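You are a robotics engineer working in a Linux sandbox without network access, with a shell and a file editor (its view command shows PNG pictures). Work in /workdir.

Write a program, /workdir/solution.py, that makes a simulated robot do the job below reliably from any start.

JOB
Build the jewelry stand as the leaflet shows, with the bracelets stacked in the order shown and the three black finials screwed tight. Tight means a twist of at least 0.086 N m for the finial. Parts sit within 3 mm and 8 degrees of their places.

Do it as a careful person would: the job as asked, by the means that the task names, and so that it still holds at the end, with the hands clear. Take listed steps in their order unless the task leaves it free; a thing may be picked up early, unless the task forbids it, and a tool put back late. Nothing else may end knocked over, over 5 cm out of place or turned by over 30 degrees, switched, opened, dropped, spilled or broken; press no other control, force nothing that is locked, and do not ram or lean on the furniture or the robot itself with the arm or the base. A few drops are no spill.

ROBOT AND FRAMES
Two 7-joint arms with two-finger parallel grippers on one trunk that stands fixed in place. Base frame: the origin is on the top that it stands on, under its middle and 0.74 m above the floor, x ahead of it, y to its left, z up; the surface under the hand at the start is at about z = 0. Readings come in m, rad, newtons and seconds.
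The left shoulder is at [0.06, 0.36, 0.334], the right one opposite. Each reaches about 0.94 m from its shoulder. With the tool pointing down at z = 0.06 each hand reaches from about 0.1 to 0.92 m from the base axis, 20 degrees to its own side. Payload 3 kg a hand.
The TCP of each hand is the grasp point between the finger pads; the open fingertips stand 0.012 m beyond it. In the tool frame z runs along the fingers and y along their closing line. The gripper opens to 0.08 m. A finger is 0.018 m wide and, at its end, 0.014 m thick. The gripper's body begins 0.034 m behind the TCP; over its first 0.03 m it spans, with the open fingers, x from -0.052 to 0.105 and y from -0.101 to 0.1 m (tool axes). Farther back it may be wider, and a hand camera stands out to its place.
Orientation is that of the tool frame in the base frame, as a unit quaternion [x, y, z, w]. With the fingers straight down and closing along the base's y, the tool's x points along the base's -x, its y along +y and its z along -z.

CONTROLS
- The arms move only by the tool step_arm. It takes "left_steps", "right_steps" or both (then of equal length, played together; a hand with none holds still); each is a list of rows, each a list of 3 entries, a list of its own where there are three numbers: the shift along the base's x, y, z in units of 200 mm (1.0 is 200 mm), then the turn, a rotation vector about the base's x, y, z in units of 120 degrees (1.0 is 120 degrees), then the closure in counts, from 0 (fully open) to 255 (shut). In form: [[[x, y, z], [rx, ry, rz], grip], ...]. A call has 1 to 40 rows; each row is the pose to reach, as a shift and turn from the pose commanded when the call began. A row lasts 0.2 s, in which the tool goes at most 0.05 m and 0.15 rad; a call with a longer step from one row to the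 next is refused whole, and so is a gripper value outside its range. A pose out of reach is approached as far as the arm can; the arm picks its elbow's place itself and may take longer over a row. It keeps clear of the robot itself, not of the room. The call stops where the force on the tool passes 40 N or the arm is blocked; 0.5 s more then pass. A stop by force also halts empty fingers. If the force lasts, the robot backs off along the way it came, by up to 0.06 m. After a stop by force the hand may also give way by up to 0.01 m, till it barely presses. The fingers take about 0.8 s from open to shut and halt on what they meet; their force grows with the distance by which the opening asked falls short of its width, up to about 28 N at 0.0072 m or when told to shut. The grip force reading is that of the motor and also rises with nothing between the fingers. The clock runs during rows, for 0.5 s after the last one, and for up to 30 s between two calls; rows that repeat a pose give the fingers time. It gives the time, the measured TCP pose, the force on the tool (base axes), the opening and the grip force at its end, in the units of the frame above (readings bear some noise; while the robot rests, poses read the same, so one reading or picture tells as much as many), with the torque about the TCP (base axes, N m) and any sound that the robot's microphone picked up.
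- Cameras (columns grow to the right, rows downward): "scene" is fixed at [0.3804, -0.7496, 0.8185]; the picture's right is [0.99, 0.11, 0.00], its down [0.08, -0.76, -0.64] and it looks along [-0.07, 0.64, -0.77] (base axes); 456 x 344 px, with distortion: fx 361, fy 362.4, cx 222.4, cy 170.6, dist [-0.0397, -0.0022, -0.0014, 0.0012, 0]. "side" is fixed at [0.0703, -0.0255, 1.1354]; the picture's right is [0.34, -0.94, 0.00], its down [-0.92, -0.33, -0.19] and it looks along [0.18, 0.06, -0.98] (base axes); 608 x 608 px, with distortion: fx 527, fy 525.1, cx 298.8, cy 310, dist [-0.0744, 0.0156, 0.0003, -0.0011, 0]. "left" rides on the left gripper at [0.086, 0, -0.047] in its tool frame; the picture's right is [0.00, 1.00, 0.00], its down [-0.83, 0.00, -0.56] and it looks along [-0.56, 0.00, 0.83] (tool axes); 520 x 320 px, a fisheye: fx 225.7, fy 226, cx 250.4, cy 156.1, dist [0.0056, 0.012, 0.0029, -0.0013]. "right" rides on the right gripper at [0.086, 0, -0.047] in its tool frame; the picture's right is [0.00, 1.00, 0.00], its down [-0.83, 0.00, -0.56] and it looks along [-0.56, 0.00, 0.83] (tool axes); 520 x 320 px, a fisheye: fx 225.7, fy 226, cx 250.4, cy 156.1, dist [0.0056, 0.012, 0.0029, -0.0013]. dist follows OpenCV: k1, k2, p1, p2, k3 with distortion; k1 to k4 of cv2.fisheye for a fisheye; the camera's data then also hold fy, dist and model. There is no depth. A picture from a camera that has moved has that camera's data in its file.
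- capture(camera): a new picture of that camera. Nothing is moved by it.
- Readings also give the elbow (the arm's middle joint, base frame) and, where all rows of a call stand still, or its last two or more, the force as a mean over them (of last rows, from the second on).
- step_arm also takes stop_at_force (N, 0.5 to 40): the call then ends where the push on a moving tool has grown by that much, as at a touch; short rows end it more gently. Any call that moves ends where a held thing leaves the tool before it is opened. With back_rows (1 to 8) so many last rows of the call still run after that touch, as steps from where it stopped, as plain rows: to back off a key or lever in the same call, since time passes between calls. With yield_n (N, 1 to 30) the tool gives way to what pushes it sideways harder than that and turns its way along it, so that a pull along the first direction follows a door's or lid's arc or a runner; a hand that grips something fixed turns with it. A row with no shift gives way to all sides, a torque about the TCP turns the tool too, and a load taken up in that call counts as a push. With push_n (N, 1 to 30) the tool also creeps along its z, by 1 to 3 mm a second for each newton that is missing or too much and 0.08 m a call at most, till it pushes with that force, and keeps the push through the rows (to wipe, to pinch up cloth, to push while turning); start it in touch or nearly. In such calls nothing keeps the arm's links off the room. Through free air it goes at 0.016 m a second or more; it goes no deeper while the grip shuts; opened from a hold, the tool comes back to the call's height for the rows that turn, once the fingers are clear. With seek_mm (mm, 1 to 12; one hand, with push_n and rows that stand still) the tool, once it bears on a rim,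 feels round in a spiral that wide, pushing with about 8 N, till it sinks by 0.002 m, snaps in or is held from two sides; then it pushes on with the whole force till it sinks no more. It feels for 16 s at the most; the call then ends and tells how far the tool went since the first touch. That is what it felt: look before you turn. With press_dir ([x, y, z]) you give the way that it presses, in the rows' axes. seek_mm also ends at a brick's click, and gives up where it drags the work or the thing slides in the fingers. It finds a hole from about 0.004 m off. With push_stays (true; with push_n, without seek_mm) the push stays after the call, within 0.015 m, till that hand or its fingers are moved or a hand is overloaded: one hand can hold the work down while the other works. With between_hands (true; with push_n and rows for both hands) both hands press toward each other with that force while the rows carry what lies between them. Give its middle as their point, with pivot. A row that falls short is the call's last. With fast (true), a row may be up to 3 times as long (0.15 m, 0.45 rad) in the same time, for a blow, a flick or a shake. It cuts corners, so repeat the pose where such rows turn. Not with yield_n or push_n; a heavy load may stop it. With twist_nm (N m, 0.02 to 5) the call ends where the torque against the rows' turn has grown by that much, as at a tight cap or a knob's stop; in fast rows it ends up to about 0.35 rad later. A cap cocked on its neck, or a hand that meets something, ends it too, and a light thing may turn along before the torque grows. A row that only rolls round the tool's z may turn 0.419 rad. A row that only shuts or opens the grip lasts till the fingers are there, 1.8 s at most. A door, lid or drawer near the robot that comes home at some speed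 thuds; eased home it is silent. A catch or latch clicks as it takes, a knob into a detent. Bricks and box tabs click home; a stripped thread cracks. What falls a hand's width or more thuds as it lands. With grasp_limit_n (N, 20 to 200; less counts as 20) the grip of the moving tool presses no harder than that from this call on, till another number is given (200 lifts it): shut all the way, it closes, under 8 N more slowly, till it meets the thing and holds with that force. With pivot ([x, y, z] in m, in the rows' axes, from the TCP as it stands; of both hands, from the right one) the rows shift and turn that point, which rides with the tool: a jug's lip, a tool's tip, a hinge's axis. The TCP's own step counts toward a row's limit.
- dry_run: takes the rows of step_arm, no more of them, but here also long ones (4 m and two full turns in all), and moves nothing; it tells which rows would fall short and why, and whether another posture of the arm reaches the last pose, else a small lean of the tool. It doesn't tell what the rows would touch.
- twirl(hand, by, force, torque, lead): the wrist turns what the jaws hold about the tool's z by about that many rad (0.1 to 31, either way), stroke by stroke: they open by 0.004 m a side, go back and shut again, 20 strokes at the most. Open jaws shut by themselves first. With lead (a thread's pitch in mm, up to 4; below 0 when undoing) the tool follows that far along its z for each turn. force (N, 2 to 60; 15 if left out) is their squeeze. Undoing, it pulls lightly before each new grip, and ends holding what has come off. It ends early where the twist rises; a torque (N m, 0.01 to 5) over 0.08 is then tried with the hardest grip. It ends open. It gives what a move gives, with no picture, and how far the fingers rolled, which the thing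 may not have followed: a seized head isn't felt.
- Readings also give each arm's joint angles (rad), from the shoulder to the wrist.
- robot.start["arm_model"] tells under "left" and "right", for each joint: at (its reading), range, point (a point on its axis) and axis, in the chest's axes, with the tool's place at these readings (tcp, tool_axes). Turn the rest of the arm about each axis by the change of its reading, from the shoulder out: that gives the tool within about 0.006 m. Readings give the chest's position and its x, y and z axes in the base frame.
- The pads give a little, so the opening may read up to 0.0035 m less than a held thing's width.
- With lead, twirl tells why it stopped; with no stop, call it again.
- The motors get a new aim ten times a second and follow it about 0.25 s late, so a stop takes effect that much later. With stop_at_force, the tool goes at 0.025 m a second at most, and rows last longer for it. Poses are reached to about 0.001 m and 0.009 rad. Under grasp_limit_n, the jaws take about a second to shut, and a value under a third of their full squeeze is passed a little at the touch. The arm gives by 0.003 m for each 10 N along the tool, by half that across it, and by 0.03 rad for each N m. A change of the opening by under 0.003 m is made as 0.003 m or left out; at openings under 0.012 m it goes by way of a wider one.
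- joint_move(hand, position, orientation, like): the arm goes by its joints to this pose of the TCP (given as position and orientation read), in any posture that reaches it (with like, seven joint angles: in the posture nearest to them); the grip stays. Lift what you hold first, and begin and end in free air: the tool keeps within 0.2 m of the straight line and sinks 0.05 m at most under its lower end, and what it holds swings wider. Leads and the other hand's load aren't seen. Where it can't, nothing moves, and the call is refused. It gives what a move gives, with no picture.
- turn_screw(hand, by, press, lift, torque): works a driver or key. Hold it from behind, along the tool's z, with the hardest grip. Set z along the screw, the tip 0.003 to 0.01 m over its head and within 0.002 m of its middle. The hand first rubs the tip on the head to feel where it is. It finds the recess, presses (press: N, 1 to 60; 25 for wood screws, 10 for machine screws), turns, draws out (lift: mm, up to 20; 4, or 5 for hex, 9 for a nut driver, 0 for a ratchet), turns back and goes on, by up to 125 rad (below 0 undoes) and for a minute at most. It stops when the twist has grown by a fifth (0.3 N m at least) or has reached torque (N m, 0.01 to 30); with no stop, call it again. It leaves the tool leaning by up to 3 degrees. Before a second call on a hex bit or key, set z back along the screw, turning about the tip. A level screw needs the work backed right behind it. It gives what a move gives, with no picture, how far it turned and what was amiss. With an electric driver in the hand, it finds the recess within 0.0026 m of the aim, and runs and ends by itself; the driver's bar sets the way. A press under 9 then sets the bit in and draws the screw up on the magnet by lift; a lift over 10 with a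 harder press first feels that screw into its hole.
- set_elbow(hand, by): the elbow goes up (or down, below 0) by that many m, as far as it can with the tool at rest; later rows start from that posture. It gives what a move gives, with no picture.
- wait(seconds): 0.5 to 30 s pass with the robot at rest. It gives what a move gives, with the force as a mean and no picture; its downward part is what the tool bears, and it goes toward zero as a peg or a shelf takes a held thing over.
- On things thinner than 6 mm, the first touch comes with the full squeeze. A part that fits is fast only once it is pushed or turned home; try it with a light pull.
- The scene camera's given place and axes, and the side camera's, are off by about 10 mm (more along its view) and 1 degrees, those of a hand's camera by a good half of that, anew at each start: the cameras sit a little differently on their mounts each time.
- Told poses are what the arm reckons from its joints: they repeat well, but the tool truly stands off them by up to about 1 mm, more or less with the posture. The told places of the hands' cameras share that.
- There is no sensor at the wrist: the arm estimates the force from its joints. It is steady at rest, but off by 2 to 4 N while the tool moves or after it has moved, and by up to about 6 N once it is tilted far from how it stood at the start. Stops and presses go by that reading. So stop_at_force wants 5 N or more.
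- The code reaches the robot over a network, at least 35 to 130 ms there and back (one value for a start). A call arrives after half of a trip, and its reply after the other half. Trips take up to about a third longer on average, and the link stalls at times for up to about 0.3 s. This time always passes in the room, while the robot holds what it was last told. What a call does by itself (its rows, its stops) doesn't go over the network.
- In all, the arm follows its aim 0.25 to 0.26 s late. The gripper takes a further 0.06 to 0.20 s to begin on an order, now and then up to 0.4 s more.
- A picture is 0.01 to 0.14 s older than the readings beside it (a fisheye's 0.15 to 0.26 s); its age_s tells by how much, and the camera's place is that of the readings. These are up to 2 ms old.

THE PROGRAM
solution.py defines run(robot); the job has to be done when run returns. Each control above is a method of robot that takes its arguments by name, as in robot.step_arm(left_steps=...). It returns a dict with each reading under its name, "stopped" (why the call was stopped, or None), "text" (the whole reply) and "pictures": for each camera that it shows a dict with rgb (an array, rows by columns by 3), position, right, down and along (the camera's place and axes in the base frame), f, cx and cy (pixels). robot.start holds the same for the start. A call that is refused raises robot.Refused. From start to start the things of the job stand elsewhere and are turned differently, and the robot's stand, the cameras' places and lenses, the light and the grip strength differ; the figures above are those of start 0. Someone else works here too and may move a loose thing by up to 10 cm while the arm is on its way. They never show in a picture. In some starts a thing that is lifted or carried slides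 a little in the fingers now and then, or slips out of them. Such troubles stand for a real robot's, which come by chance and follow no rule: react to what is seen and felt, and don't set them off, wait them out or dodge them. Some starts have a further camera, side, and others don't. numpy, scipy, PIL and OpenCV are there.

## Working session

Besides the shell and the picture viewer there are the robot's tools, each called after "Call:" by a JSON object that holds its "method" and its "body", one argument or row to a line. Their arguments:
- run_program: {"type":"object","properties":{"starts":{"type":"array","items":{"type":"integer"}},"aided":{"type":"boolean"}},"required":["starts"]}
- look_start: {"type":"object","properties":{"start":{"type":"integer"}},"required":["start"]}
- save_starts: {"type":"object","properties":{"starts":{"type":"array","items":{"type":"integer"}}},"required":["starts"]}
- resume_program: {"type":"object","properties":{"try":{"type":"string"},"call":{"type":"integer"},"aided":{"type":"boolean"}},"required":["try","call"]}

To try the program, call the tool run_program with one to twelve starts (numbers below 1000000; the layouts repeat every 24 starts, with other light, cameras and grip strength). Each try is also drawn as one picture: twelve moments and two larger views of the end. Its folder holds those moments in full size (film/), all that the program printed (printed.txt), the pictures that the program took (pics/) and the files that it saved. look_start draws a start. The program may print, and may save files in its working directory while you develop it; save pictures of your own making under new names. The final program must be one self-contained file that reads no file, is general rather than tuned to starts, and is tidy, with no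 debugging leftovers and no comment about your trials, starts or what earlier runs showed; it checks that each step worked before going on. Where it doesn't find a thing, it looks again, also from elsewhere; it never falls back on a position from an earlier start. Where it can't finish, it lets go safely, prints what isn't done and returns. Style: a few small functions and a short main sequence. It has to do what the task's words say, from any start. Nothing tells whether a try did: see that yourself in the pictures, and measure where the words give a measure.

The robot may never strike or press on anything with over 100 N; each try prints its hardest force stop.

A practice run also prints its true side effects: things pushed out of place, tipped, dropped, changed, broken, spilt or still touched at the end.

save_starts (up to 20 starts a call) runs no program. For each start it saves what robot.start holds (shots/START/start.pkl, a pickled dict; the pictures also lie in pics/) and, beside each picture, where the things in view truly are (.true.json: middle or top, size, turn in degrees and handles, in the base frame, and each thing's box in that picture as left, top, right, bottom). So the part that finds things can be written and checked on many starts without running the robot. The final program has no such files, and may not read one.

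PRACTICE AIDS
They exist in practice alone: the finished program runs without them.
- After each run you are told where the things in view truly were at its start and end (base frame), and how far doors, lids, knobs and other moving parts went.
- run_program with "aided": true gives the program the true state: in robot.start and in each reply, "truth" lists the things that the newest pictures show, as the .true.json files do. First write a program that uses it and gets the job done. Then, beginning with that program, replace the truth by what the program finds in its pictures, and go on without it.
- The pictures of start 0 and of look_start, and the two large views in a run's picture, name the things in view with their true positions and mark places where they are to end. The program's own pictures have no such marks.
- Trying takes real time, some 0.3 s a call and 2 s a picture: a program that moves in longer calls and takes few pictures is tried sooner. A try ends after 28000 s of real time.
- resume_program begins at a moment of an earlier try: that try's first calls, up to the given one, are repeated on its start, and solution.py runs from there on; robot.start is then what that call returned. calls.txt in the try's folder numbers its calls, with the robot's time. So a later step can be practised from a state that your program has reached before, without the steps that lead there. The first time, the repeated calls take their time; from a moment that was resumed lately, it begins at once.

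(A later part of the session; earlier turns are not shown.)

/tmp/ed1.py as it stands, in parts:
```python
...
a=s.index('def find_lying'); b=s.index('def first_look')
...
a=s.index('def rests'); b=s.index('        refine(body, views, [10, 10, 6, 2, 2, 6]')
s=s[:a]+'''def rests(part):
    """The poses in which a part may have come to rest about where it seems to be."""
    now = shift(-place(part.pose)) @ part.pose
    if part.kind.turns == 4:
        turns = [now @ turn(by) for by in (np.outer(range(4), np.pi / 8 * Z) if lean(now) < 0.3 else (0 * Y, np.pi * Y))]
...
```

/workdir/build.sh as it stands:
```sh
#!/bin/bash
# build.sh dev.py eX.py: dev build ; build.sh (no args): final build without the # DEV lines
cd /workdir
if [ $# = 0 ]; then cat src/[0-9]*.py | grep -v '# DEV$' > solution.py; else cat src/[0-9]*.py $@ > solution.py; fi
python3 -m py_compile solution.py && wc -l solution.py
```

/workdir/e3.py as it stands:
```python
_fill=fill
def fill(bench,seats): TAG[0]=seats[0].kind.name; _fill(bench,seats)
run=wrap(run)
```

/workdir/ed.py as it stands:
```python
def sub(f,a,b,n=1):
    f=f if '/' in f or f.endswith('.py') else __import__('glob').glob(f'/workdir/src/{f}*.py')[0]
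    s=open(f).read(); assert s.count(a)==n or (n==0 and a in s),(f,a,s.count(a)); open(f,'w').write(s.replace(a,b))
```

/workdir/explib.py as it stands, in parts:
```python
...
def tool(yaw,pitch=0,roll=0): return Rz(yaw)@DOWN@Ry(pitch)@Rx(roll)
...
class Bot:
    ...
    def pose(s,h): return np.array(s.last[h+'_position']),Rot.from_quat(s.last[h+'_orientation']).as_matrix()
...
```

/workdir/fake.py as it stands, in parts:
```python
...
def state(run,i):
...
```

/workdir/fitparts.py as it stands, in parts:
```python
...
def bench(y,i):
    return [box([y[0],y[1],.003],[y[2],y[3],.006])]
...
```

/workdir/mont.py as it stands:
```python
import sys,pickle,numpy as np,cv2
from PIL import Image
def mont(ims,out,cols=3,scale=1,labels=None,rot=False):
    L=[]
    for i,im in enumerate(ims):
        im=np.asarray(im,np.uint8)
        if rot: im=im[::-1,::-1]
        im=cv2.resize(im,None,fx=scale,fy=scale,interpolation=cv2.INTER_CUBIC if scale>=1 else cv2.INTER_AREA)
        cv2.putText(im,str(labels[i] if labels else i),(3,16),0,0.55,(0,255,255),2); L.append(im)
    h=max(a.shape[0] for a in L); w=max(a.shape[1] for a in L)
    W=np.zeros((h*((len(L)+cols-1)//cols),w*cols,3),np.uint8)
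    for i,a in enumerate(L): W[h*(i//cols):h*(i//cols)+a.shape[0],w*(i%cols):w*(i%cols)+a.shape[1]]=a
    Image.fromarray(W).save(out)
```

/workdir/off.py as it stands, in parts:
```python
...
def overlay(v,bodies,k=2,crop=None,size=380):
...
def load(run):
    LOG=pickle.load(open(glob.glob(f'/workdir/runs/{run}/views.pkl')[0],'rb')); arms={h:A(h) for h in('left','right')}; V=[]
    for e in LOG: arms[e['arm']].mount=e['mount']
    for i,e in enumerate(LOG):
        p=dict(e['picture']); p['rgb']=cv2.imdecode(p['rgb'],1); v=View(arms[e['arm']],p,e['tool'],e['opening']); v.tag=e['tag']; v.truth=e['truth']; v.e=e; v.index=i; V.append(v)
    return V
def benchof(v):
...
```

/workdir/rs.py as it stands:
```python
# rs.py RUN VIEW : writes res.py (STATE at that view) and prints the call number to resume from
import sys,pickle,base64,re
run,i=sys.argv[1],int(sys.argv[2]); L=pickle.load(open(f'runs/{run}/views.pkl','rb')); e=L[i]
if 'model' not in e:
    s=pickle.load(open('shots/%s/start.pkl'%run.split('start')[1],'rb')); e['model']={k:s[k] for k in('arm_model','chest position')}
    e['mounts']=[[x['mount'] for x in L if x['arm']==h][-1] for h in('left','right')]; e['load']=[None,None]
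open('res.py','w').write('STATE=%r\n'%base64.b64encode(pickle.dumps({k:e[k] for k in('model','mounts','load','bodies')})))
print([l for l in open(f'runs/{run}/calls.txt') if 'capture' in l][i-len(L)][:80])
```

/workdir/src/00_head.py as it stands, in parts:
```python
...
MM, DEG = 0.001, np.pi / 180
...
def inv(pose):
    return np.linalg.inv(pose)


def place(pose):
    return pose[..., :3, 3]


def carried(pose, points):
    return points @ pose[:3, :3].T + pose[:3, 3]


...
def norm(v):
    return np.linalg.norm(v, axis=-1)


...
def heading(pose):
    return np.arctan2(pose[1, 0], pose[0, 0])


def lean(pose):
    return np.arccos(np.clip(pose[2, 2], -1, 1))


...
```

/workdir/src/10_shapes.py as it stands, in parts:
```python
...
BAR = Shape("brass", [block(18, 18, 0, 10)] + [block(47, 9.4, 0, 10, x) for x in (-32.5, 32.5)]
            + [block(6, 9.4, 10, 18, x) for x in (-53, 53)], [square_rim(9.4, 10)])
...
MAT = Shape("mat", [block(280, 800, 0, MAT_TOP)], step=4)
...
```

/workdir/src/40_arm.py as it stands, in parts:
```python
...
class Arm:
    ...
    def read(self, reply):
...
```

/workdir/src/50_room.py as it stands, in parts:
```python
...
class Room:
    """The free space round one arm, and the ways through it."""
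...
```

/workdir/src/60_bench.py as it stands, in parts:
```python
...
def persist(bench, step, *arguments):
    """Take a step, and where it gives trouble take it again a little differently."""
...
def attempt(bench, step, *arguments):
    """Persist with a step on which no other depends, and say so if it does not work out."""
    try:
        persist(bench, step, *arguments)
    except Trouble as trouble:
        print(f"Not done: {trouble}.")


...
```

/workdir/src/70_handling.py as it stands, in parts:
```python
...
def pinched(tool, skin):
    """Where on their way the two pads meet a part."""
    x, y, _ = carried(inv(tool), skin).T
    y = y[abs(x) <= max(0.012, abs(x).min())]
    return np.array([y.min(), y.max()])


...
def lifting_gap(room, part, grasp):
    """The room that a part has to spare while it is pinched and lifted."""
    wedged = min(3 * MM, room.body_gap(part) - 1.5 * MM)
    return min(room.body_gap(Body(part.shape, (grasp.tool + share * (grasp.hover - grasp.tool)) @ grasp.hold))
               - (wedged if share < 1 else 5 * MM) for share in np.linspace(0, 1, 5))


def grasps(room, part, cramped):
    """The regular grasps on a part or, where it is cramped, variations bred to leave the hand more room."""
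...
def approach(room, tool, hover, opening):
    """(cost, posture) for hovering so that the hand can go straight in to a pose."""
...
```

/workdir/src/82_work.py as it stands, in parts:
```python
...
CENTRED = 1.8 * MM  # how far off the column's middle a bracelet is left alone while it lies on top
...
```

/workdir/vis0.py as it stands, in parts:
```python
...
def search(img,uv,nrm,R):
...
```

View /workdir/v/a.png

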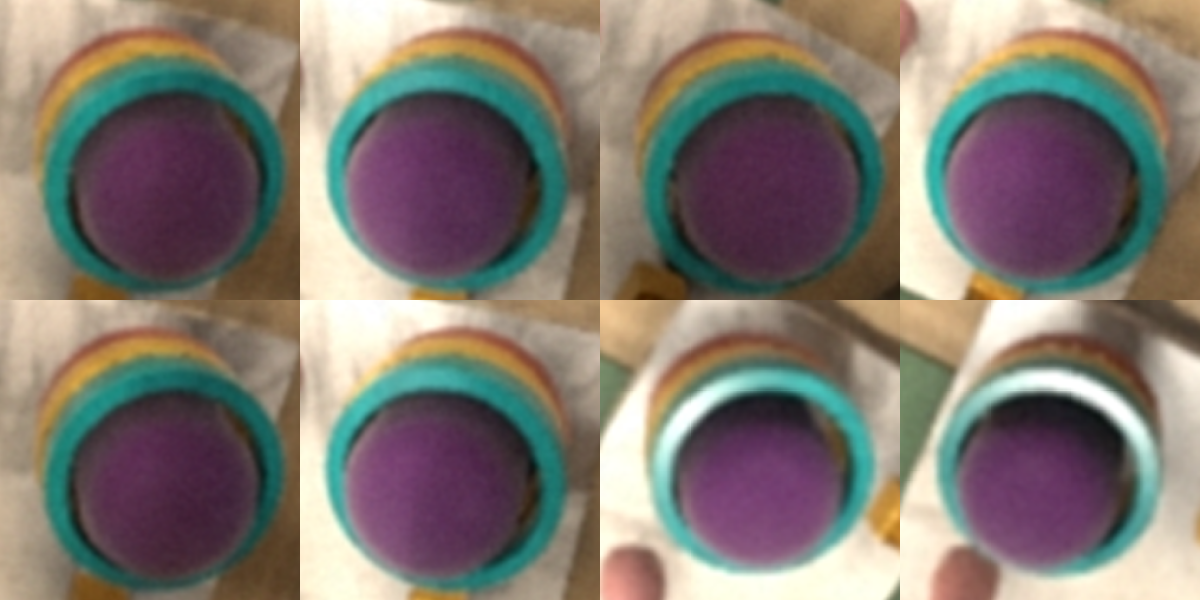

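```bash
cd /workdir && sed -n '51,58p' runs/047_start101/printed.txt | cut -c1-170; sed -n '198,215p' runs/047_start97/printed.txt | grep -v "carrier\|peck\|leaflet fit\|base gain" | cut -c1-170; for d in runs/*_start{1,25,49,73}; do f=$d/printed.txt; [ -f $f ] && grep -q "lean 9[0-9]\.\|lean 8[0-9]\." $f && { echo "== $d"; grep -A4 -m2 "settle.*lean \(9\|8\)[0-9]\." $f | cut -c1-130; }; done 2>/dev/null | tail -42; cat > t33.py <<'E'
from off import *
V=load(sys.argv[1]); ims=[]
for i in map(int,sys.argv[2:]):
    v=V[i]; b=benchof(v); ims.append(overlay(v,[p for p in b.loose if p.shape is BAR],1)[::-1,::-1])
mont(ims,'v/a.png',3,labels=sys.argv[2:])
E
python3 t33.py 047_start97 149 153 164 169 180 191
```

```text
column right [ 403.73 -228.58   38.53]
  settle v48 fit 0.76 lean 0.4 off flat 1.0 [ 402.67 -227.89   42.84]
  hover v52 sure 0.47 pitch 0
  gripped [ 0.45 -0.05 -0.2   0.06  0.1  -0.07] [-1.3 -0.7  2. ] 0.053 True
  hold v53 fit 0.32 alt 0.27 w 52.2 [-0.09  0.24  0.68  0.02 -0.05 -0.01] 
  hold v54 fit 0.28 alt 0.22 w 52.2 [ 0.3   0.2  -0.12  0.03 -0.   -0.  ] 
  set down [ 457.33 -400.2    62.82] lean 0 19.94406603100688
Trying again: something lies where the column was to be put down.
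  hover v191 sure 0.29 pitch 44
  gripped [-0.42 -0.62  0.22  0.3   0.05  0.37] [-1.3 -2.8  2.7] 0.0092 False
  set down [ 281.02 -325.9    17.69] lean 90 2.370843446133329
bar right [ 281.02 -325.9    17.69]
  settle v194 fit 0.50 lean 90.4 off flat 18.5 [ 280.96 -324.86   15.36]
  !! refused right [ 0.18 -0.74  0.51  3.01 -0.17  1.11 -0.95] [-0.23 -0.02  0.72  2.98 -0.85  0.67 -0.28] [-0.35 -0.03  0.84  2.98 -0.84  0.67 -0.28]
  hover v198 sure 0.16 pitch 33
  gripped [ 0.04 -0.61 -0.01 -0.13  0.07 -0.26] [ 0.9  1.5 -1. ] 0.0097 False
  set down [ 430.69 -326.56   15.47] lean 90 0.3900410378135932
bar right [ 430.69 -326.56   15.47]
  settle v201 fit 0.66 lean 89.2 off flat 19.0 [ 430.31 -326.25   16.09]
  hover v205 sure 0.24 pitch 0
  pushed False [-15.62  -8.95  15.  ] [-15.47  -9.    14.2 ] [ 1.2  0.5 -1.8]
bar right [ 414.69 -335.2    15.  ]
  settle v206 fit 0.65 lean 0.9 off flat 1.2 [ 412.8  -336.25   15.97]
  hover v210 sure 0.47 pitch 12
  gripped [-0.39 -0.09 -0.02 -0.42  0.06 -0.01] [2.1 0.6 1.1] 0.0175 True
--
  settle v145 fit 0.52 lean 89.1 off flat 18.0 [ 383.33 -348.23   15.03]
  hover v149 fit 0.55 col 0.78 [-0.29  0.02 -0.  ] pitch 0
bar right [ 391.17 -362.18   15.  ]
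  settle v150 fit 0.66 lean 0.3 off flat 0.4 [ 391.24 -363.2    15.09]
  hover v154 fit 0.69 col 0.83 [ 0.18  0.24 -0.01] pitch 12
== runs/033_start1
  settle v83 fit 0.73 lean 90.7 off flat 74.9 [ 434.39 -222.61   33.57]
  hover v87 sure 0.39 pitch -12
  gripped [ 0.4   0.21 -0.27  0.13 -0.16 -0.04] [ 0.7 -0.1  1. ] 0.0528 False
  hold v88 fit 0.87 alt 0.80 w 52.8 [ 0.28  0.15 -0.37 -0.    0.06 -0.  ] 
  hold v89 fit 0.87 alt 0.81 w 52.8 [ 0.24  0.13 -0.38 -0.    0.06 -0.01] 
--
  settle v209 fit 0.54 lean 94.2 off flat 20.6 [187.74 341.51  10.86]
  hover v213 sure 0.28 pitch 48
Trying again: the fingers met something on their way down to the bar.
  base gain -0.00 [ 1.37  0.04 -0.   -0.    0.    0.29]
  stock bar 0.74 fini 0.63 fini 0.53 fini 0.60
== runs/026_start25
  settle v140 fit 0.53 lean 89.4 off flat 19.8 [187.38 341.08  10.88]
  hover v144 sure 0.35 pitch 45
  gripped [-0.41  0.38 -0.16  0.11  0.37  0.03] [ 4.5  0.9 -1.5] 0.0168 False
Trying again: the bar slipped out of the fingers.
  base gain -0.00 [-0.01  1.03  0.    0.    0.    0.1 ]
--
  settle v164 fit 0.59 lean 89.0 off flat 18.9 [285.69 -50.99  33.76]
  hover v168 sure 0.32 pitch 0
  gripped [-0.97  0.41  0.13 -0.11  0.12  0.32] [-0.8  1.3  0. ] 0.017 False
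  set down [ 458.84 -349.48   18.42] lean 89 -0.399213245494686
bar right [ 458.84 -349.48   18.42]
== runs/034_start73
  settle v137 fit 0.49 lean 92.4 off flat 19.5 [187.41 341.34  10.1 ]
  hover v141 sure 0.22 pitch 46
  gripped [ 0.43 -0.23 -0.54 -0.11  0.29 -0.11] [0.  3.  1.2] 0.0169 False
  !! refused left [ 0.87 -0.69  0.09  2.72 -0.2   1.86 -0.34] [ 1.58  0.82 -0.29  2.07  0.15 -0.45 -2.89] [ 1.83  0.93 -0.7   2.04
Trying again: the bar slipped out of the fingers.
--
  settle v149 fit 0.64 lean 85.7 off flat 17.4 [ 364.77 -133.93   32.58]
  hover v153 sure 0.07 pitch 50
  gripped [ 4.11 -5.49  5.01 -0.16 -0.09 -0.14] [11.1 -9.6  7. ] 0.0257 False
Trying again: the bar slipped out of the fingers.
Trying again: the left arm has no clear way.
```

View /workdir/v/a.png

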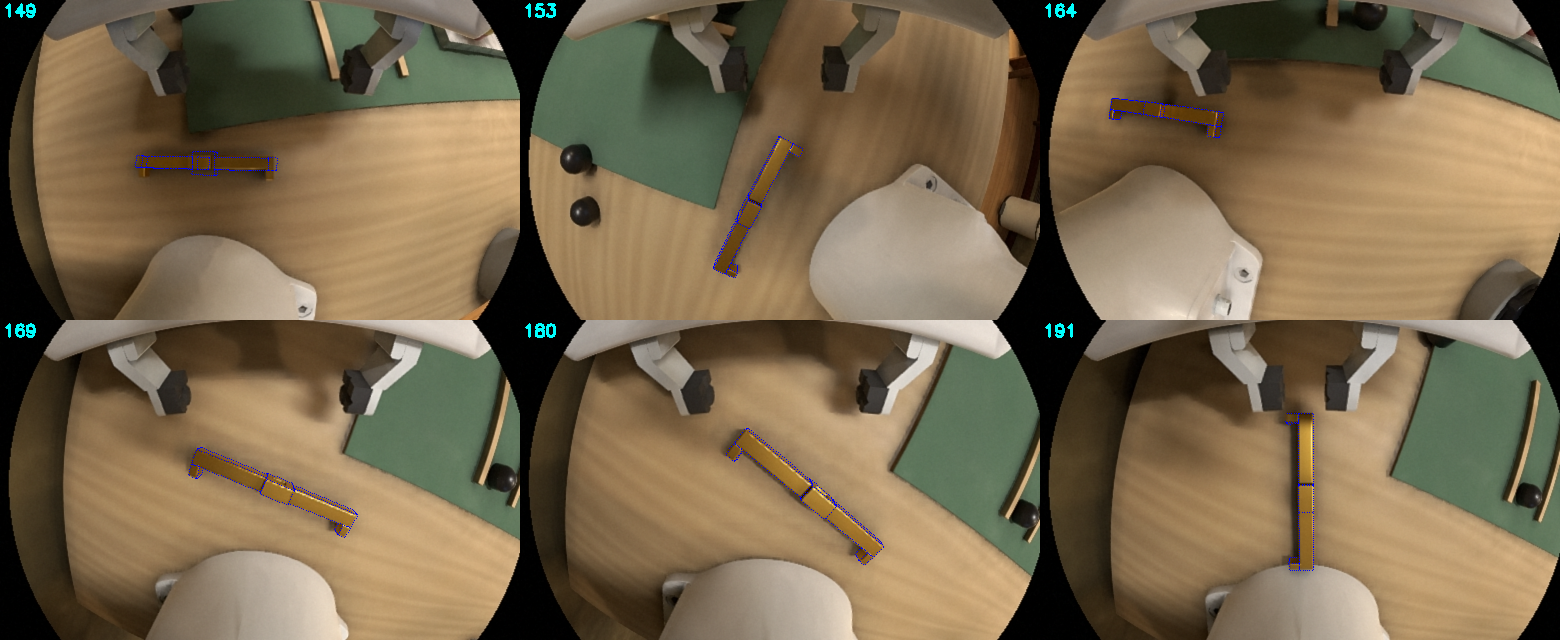

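```bash
cd /workdir && sed -n '40,52p' fake.py | cut -c1-220; sed -n 19,80p src/50_room.py; grep -n "^FEET" -A3 src/1*.py
```

```text
    for a in b.arms:
        a.slide(shift(-0.02, 0, 0.38 - a.tool[2, 3]) @ a.tool, 0.04); a.slide(shift(0.37, a.tool[1, 3], 0.36) @ downward(0, 34 * DEG), 0.04)
    return r,b
def state(run,i):
    e=pickle.load(open(f'/workdir/runs/{run}/views.pkl','rb'))[i]; r=Fake(int(run.split('start')[1])%24); r.start.update(e['model'])
    r.L={h:Linkage(r.start['arm_model'][h],r.start['chest position']) for h in r.L}
    for h,q in zip(('left','right'),e['joints']): r.q[h]=np.array(q)
    r.w[e['arm']]=e['opening']; b=Bench(r)
    for n,pose,f in e['bodies']:
        if n=='mat': b.mat=Body(MAT,pose)
        elif n=='leaflet': b.leaflets.append(Body(LEAFLET,pose))
        elif n=='base': b.base=Body(BASE,pose)
        else: (b.fitted if f else b.loose).append(Part(KINDS[n],pose))
class Room:
    """The free space round one arm, and the ways through it."""

    def __init__(self, bench, arm, without=None, parked=False):
        self.bench, self.arm, self.refused = bench, arm, []
        standing = bench.besides(without, *(hand.load for hand in bench.arms))
        self.tree = cKDTree(np.concatenate([body.skin for body in standing]))
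        self.points = self.tree.data.T.copy()
        self.guards = np.zeros(self.tree.n)
        self.guards[:len(FEET.skin)] = np.where(abs(FEET.skin - arm.linkage.shoulder)[:, 1] < 0.5, *GUARDS)
        other = bench.other(arm)
        (self.middles,), self.radii = other.balls(bench.parking(other) if parked else other.joints, BALLS)

    def hand_gap(self, tool, opening, touching_down=False):
        """The hand's distance from all things and, unless it is touching down, from the ground."""
        boxes, corners = hand_boxes(opening), carried(tool, hand_corners(opening))
        height = (corners[:, 2] - self.bench.ground(corners)).min()
        if height < MM:
            return -FAR
        near = np.all([(row > low - FAR) & (row < high + FAR)
                       for row, low, high in zip(self.points, corners.min(0), corners.max(0))], axis=0)
        points = np.float32(tool[:3, :3].T @ (np.c_[self.points[:, near], self.middles.T] - tool[:3, 3:]))
        outside = (np.maximum(low - points, points - high) for low, high in np.float32(boxes[..., None]))
        apart = np.min([np.sqrt((by.clip(0) ** 2).sum(0)) + by.max(0).clip(max=0) for by in outside], axis=0)
        gap = (apart - np.r_[self.guards[near], self.radii]).min()
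        return min(gap, FAR, FAR if touching_down else height)

    def body_gap(self, body):
        return min(FAR, self.tree.query(body.skin, distance_upper_bound=FAR)[0].min())

    def link_gaps(self, postures):
        middles, radii = self.arm.balls(postures, BALLS)
        links, hand = slice(4, len(LINK_BALLS)), slice(len(LINK_BALLS), None)
        to_things = self.tree.query(middles[:, links], distance_upper_bound=0.1 + FAR)[0]
        to_things = np.minimum(to_things, middles[:, links, 2]) - radii[links]
        to_other = norm(middles[:, :, None] - self.middles) - self.radii - radii[:, None]
        to_itself = norm(middles[:, hand, None] - middles[:, None, :4]) - radii[:4] - radii[hand, None] + 0.02
        return np.min([to_things.min(1), to_other.min((1, 2)), to_itself.min((1, 2))], axis=0).clip(max=FAR)

    def gap(self, posture):
        """The least distance of the arm and its load from anything."""
        arm, tool = self.arm, self.arm.linkage.frames(posture)[2][0]
        gap = min(self.hand_gap(tool, arm.opening), self.link_gaps(posture)[0])
        if arm.load:
            load = Body(arm.load.shape, tool @ arm.hold)
            gap = min(gap, self.body_gap(load), load.skin[:, 2].min() - MAT_TOP * MM)
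        return gap

    def posture_for(self, tool, onward=None):
        """(strain, posture) for a pose from which the tool can go straight on to another."""
        linkage = self.arm.linkage
        postures = linkage.postures(tool)
        postures = postures[(linkage.slack(postures) > 0.04) & (twist(postures) < 1.2)]
        if len(postures):
            gaps = self.link_gaps(postures)
            strain = (postures[:, [2, 4]] ** 2).sum(1) + ramp(linkage.slack(postures), 0.3, 0) ** 2 + 1 - gaps / FAR
            for i in [i for i in np.argsort(strain) if gaps[i] > 10 * MM][:6:2]:
                passed = postures[[i]] if onward is None else linkage.followed(postures[i], onward, 3)
                if linkage.slack(passed).min() > 0.03 and self.link_gaps(passed).min() > 5 * MM:
                    return strain[i], postures[i]
        return RULED_OUT

src/10_shapes.py:125:FEET = Shape("robot", [lathed([(74, 0), (74, 30), (58, 140), (58, 260)], 60, y)
src/10_shapes.py-126-                       + block(170, 170, 0, 30, -10, y) for y in (-360, 360)]
src/10_shapes.py-127-             + [lathed([(50, 0), (50, 60)], 30), block(130, 50, 60, 130, 20),
src/10_shapes.py-128-                block(60, 60, 130, 131, 0) + block(60, 60, 900, 901, -250)], step=6)
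```

```bash
cd /workdir && cat > t34.py <<'E'
from fake import *
run,i=sys.argv[1],int(sys.argv[2]); r,b=state(run,i); b.whim=0
bar=[p for p in b.loose if p.shape is BAR][0]; print(bar.middle/MM,heading(bar.pose)/DEG,lean(bar.pose)/DEG,'mat',b.mat.middle/MM,np.ptp(MAT.skin,axis=0))
def desc(g):
    h=g.hold; sk=np.arcsin(min(1,abs(g.tool[:3,1]@bar.pose[:3,0]))); off=carried(inv(bar.pose),place(g.tool))[0]
    return 'c%.1f skew %.0f pitch %.0f roll %.0f off %.0f z %.1f'%(g.cost,sk/DEG,np.arcsin(g.tool[2,0])/DEG,np.arcsin(g.tool[2,1])/DEG,off/MM,g.tool[2,3]/MM)
for arm in b.arms:
    room=Room(b,arm,bar,parked=True)
    for cramped in (False,True):
        t=time.time(); ok=[]
        for c,g in sorted(grasps(room,bar,cramped),key=lambda e:e[0]):
            if approach(room,g.tool,g.hover,g.opening)[1] is not None and lifting_gap(room,bar,g)>=0: ok.append(g)
            if len(ok)>4: break
        print(arm.name,cramped,'%.1fs'%(time.time()-t),*map(desc,ok),sep='\n   ')
E
python3 t34.py 047_start97 153; grep -n "^GUARDS" src/*.py
```

```text
[187.6 341.5   9.3] 80.58167300807682 92.62789378238503 mat [356.3 -51.    3. ] [0.3 0.8 0. ]
left
   False
   0.7s
left
   True
   7.3s
   c15.4 skew 47 pitch 44 roll 3 off 7 z 25.5
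   c15.6 skew 49 pitch 42 roll 3 off 6 z 25.6
   c15.9 skew 52 pitch 43 roll 3 off 5 z 26.0
   c16.0 skew 55 pitch 41 roll 9 off 8 z 25.2
   c16.0 skew 54 pitch 44 roll 10 off 4 z 25.3
right
   False
   0.6s
right
   True
   8.5s
   c15.6 skew 32 pitch 41 roll -8 off -52 z 22.0
   c15.7 skew 30 pitch 44 roll -6 off -53 z 20.9
   c16.0 skew 30 pitch 45 roll -4 off -56 z 19.6
   c16.3 skew 31 pitch 45 roll -8 off -54 z 22.1
   c16.5 skew 30 pitch 46 roll -4 off -56 z 19.6
src/50_room.py:4:GUARDS = 0.021, 0.036  # how far the robot keeps a hand from the near and from the far side of its body
```

```bash
cd /workdir && cat > t35.py <<'E'
import re,glob,collections
C=collections.defaultdict(lambda:[0,0,0,[]])
for f in sorted(glob.glob('runs/0[2-4][0-9]_*/printed.txt')):
    run=f.split('/')[1]
    if run[:3] not in ('024','026','027','031','034','039','044','047'): continue
    L=open(f).read().split('\n'); kind=None; lean=0; pitch=0
    for i,l in enumerate(L):
        m=re.match(r'([a-z ]+) (left|right) \[',l)
        if m: kind=m[1]
        m=re.search(r'settle .*lean (\S+)',l)
        if m: lean=float(m[1])
        m=re.search(r'hover .*pitch (\S+)',l)
        if m: pitch=abs(float(m[1]))
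        m=re.match(r'  gripped .*\] (\S+) (True|False)',l)
        if m and kind in('bar','finial'):
            w=float(m[1])*1000; nxt=next((x for x in L[i+1:] if re.match(r'Trying|  set down|  seated|.*screw',x)),'')
            key=(kind,'rolled' if lean>60 else 'tilt' if lean>12 else 'flat','steep' if pitch>30 else '',int(w//3*3) if w<16 or w>18.5 else 16.5 if w<17.1 else 17.5)
            c=C[key]; c[0]+=1; c[1]+='slipped' in nxt; c[2]+='missed' in nxt
            if 'slipped' in nxt: c[3].append(run[:3]+run[9:])
for k in sorted(C): print(k,C[k][:3],*C[k][3][:6])
E
python3 t35.py
```

```text
('bar', 'flat', '', 6) [1, 0, 0]
('bar', 'flat', '', 9) [39, 0, 0]
('bar', 'flat', '', 17.5) [260, 9, 0] 02447 02628 02765 03477 03483 03991
('bar', 'flat', '', 21) [2, 0, 0]
('bar', 'flat', 'steep', 9) [11, 0, 0]
('bar', 'flat', 'steep', 17.5) [27, 0, 0]
('bar', 'rolled', '', 0) [2, 0, 2]
('bar', 'rolled', '', 6) [1, 0, 1]
('bar', 'rolled', '', 9) [12, 0, 0]
('bar', 'rolled', '', 16.5) [1, 0, 0]
('bar', 'rolled', '', 18) [1, 0, 0]
('bar', 'rolled', 'steep', 0) [1, 0, 1]
('bar', 'rolled', 'steep', 9) [7, 0, 0]
('bar', 'rolled', 'steep', 12) [1, 0, 1]
('bar', 'rolled', 'steep', 16.5) [2, 2, 0] 02625 03473
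('bar', 'rolled', 'steep', 17.5) [1, 0, 0]
('bar', 'rolled', 'steep', 24) [1, 1, 0] 03473
('bar', 'tilt', '', 9) [2, 0, 0]
('bar', 'tilt', '', 17.5) [5, 1, 0] 02769
('bar', 'tilt', '', 18) [4, 0, 0]
('bar', 'tilt', '', 21) [2, 0, 0]
('bar', 'tilt', 'steep', 3) [1, 0, 1]
('bar', 'tilt', 'steep', 9) [1, 0, 0]
('bar', 'tilt', 'steep', 12) [3, 0, 0]
('bar', 'tilt', 'steep', 18) [1, 0, 0]
('finial', 'flat', '', 18) [2, 1, 0] 047101
('finial', 'flat', '', 21) [196, 6, 0] 02437 02441 02624 02628 03993 04797
('finial', 'flat', 'steep', 18) [1, 0, 0]
('finial', 'flat', 'steep', 21) [28, 0, 0]
('finial', 'rolled', '', 21) [9, 1, 0] 02443
('finial', 'rolled', '', 24) [1, 0, 0]
('finial', 'rolled', 'steep', 0) [1, 0, 1]
('finial', 'rolled', 'steep', 21) [3, 1, 0] 02443
('finial', 'tilt', '', 21) [18, 0, 0]
('finial', 'tilt', '', 27) [1, 0, 0]
('finial', 'tilt', 'steep', 21) [3, 0, 0]
```

```bash
cd /workdir && python3 - <<'E'
from ed import sub
sub('82','''    if norm(arm.force / [10, 10, 16]) > 1 or not 0.45 * part.kind.width * MM < arm.opening < grasp.opening - 2 * MM:
''','''    widest = grasp.opening - 2 * MM
    if part.rolled:  # a bar that the pinch tips over is held too weakly
        widest = np.ptp(pinched(inv(grasp.hold), BAR.skin)) + 3 * MM
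    if norm(arm.force / [10, 10, 16]) > 1 or not 0.45 * part.kind.width * MM < arm.opening < widest:
''')
sub('82','''    return off * [1, 1, 0] if fit > 0.35 and sure > kind.proof and norm(off) < 7 * MM else None
''','''    proof = kind.proof / 4 if part in bench.fitted else kind.proof  # others may cover most of it by now
    return off * [1, 1, 0] if fit > 0.35 and sure > proof and norm(off) < 7 * MM else None
''')
sub('82','''        attempt(bench, centre, part, CENTRED)
''','''        with suppress(Trouble):  # it is checked again at the end
            persist(bench, centre, part, CENTRED)
''')
sub('00','from dataclasses import dataclass\n','from contextlib import suppress\nfrom dataclasses import dataclass\n')
E
awk 'length>120 && !/# DEV$/' src/*.py; ./build.sh dev.py e3.py; cat > sm.sh <<'E'
for f in $(ls -v runs/$1_start*/printed.txt); do s=${f#*start}; echo "== ${s%/*} screws $(grep -c 'screw' $f) tight $(grep -c '\* [0-9.]*\* screw' $f): $(grep -h 'Not done\|Trying\|turned over\|Traceback\|thud\|crack' $f | sed 's/Trying again: //' | cut -c1-90 | tr '\n' ';')"; done
E
rm -rf runs/045_*/pics runs/046_*/pics
```

```text
2186 solution.py
```

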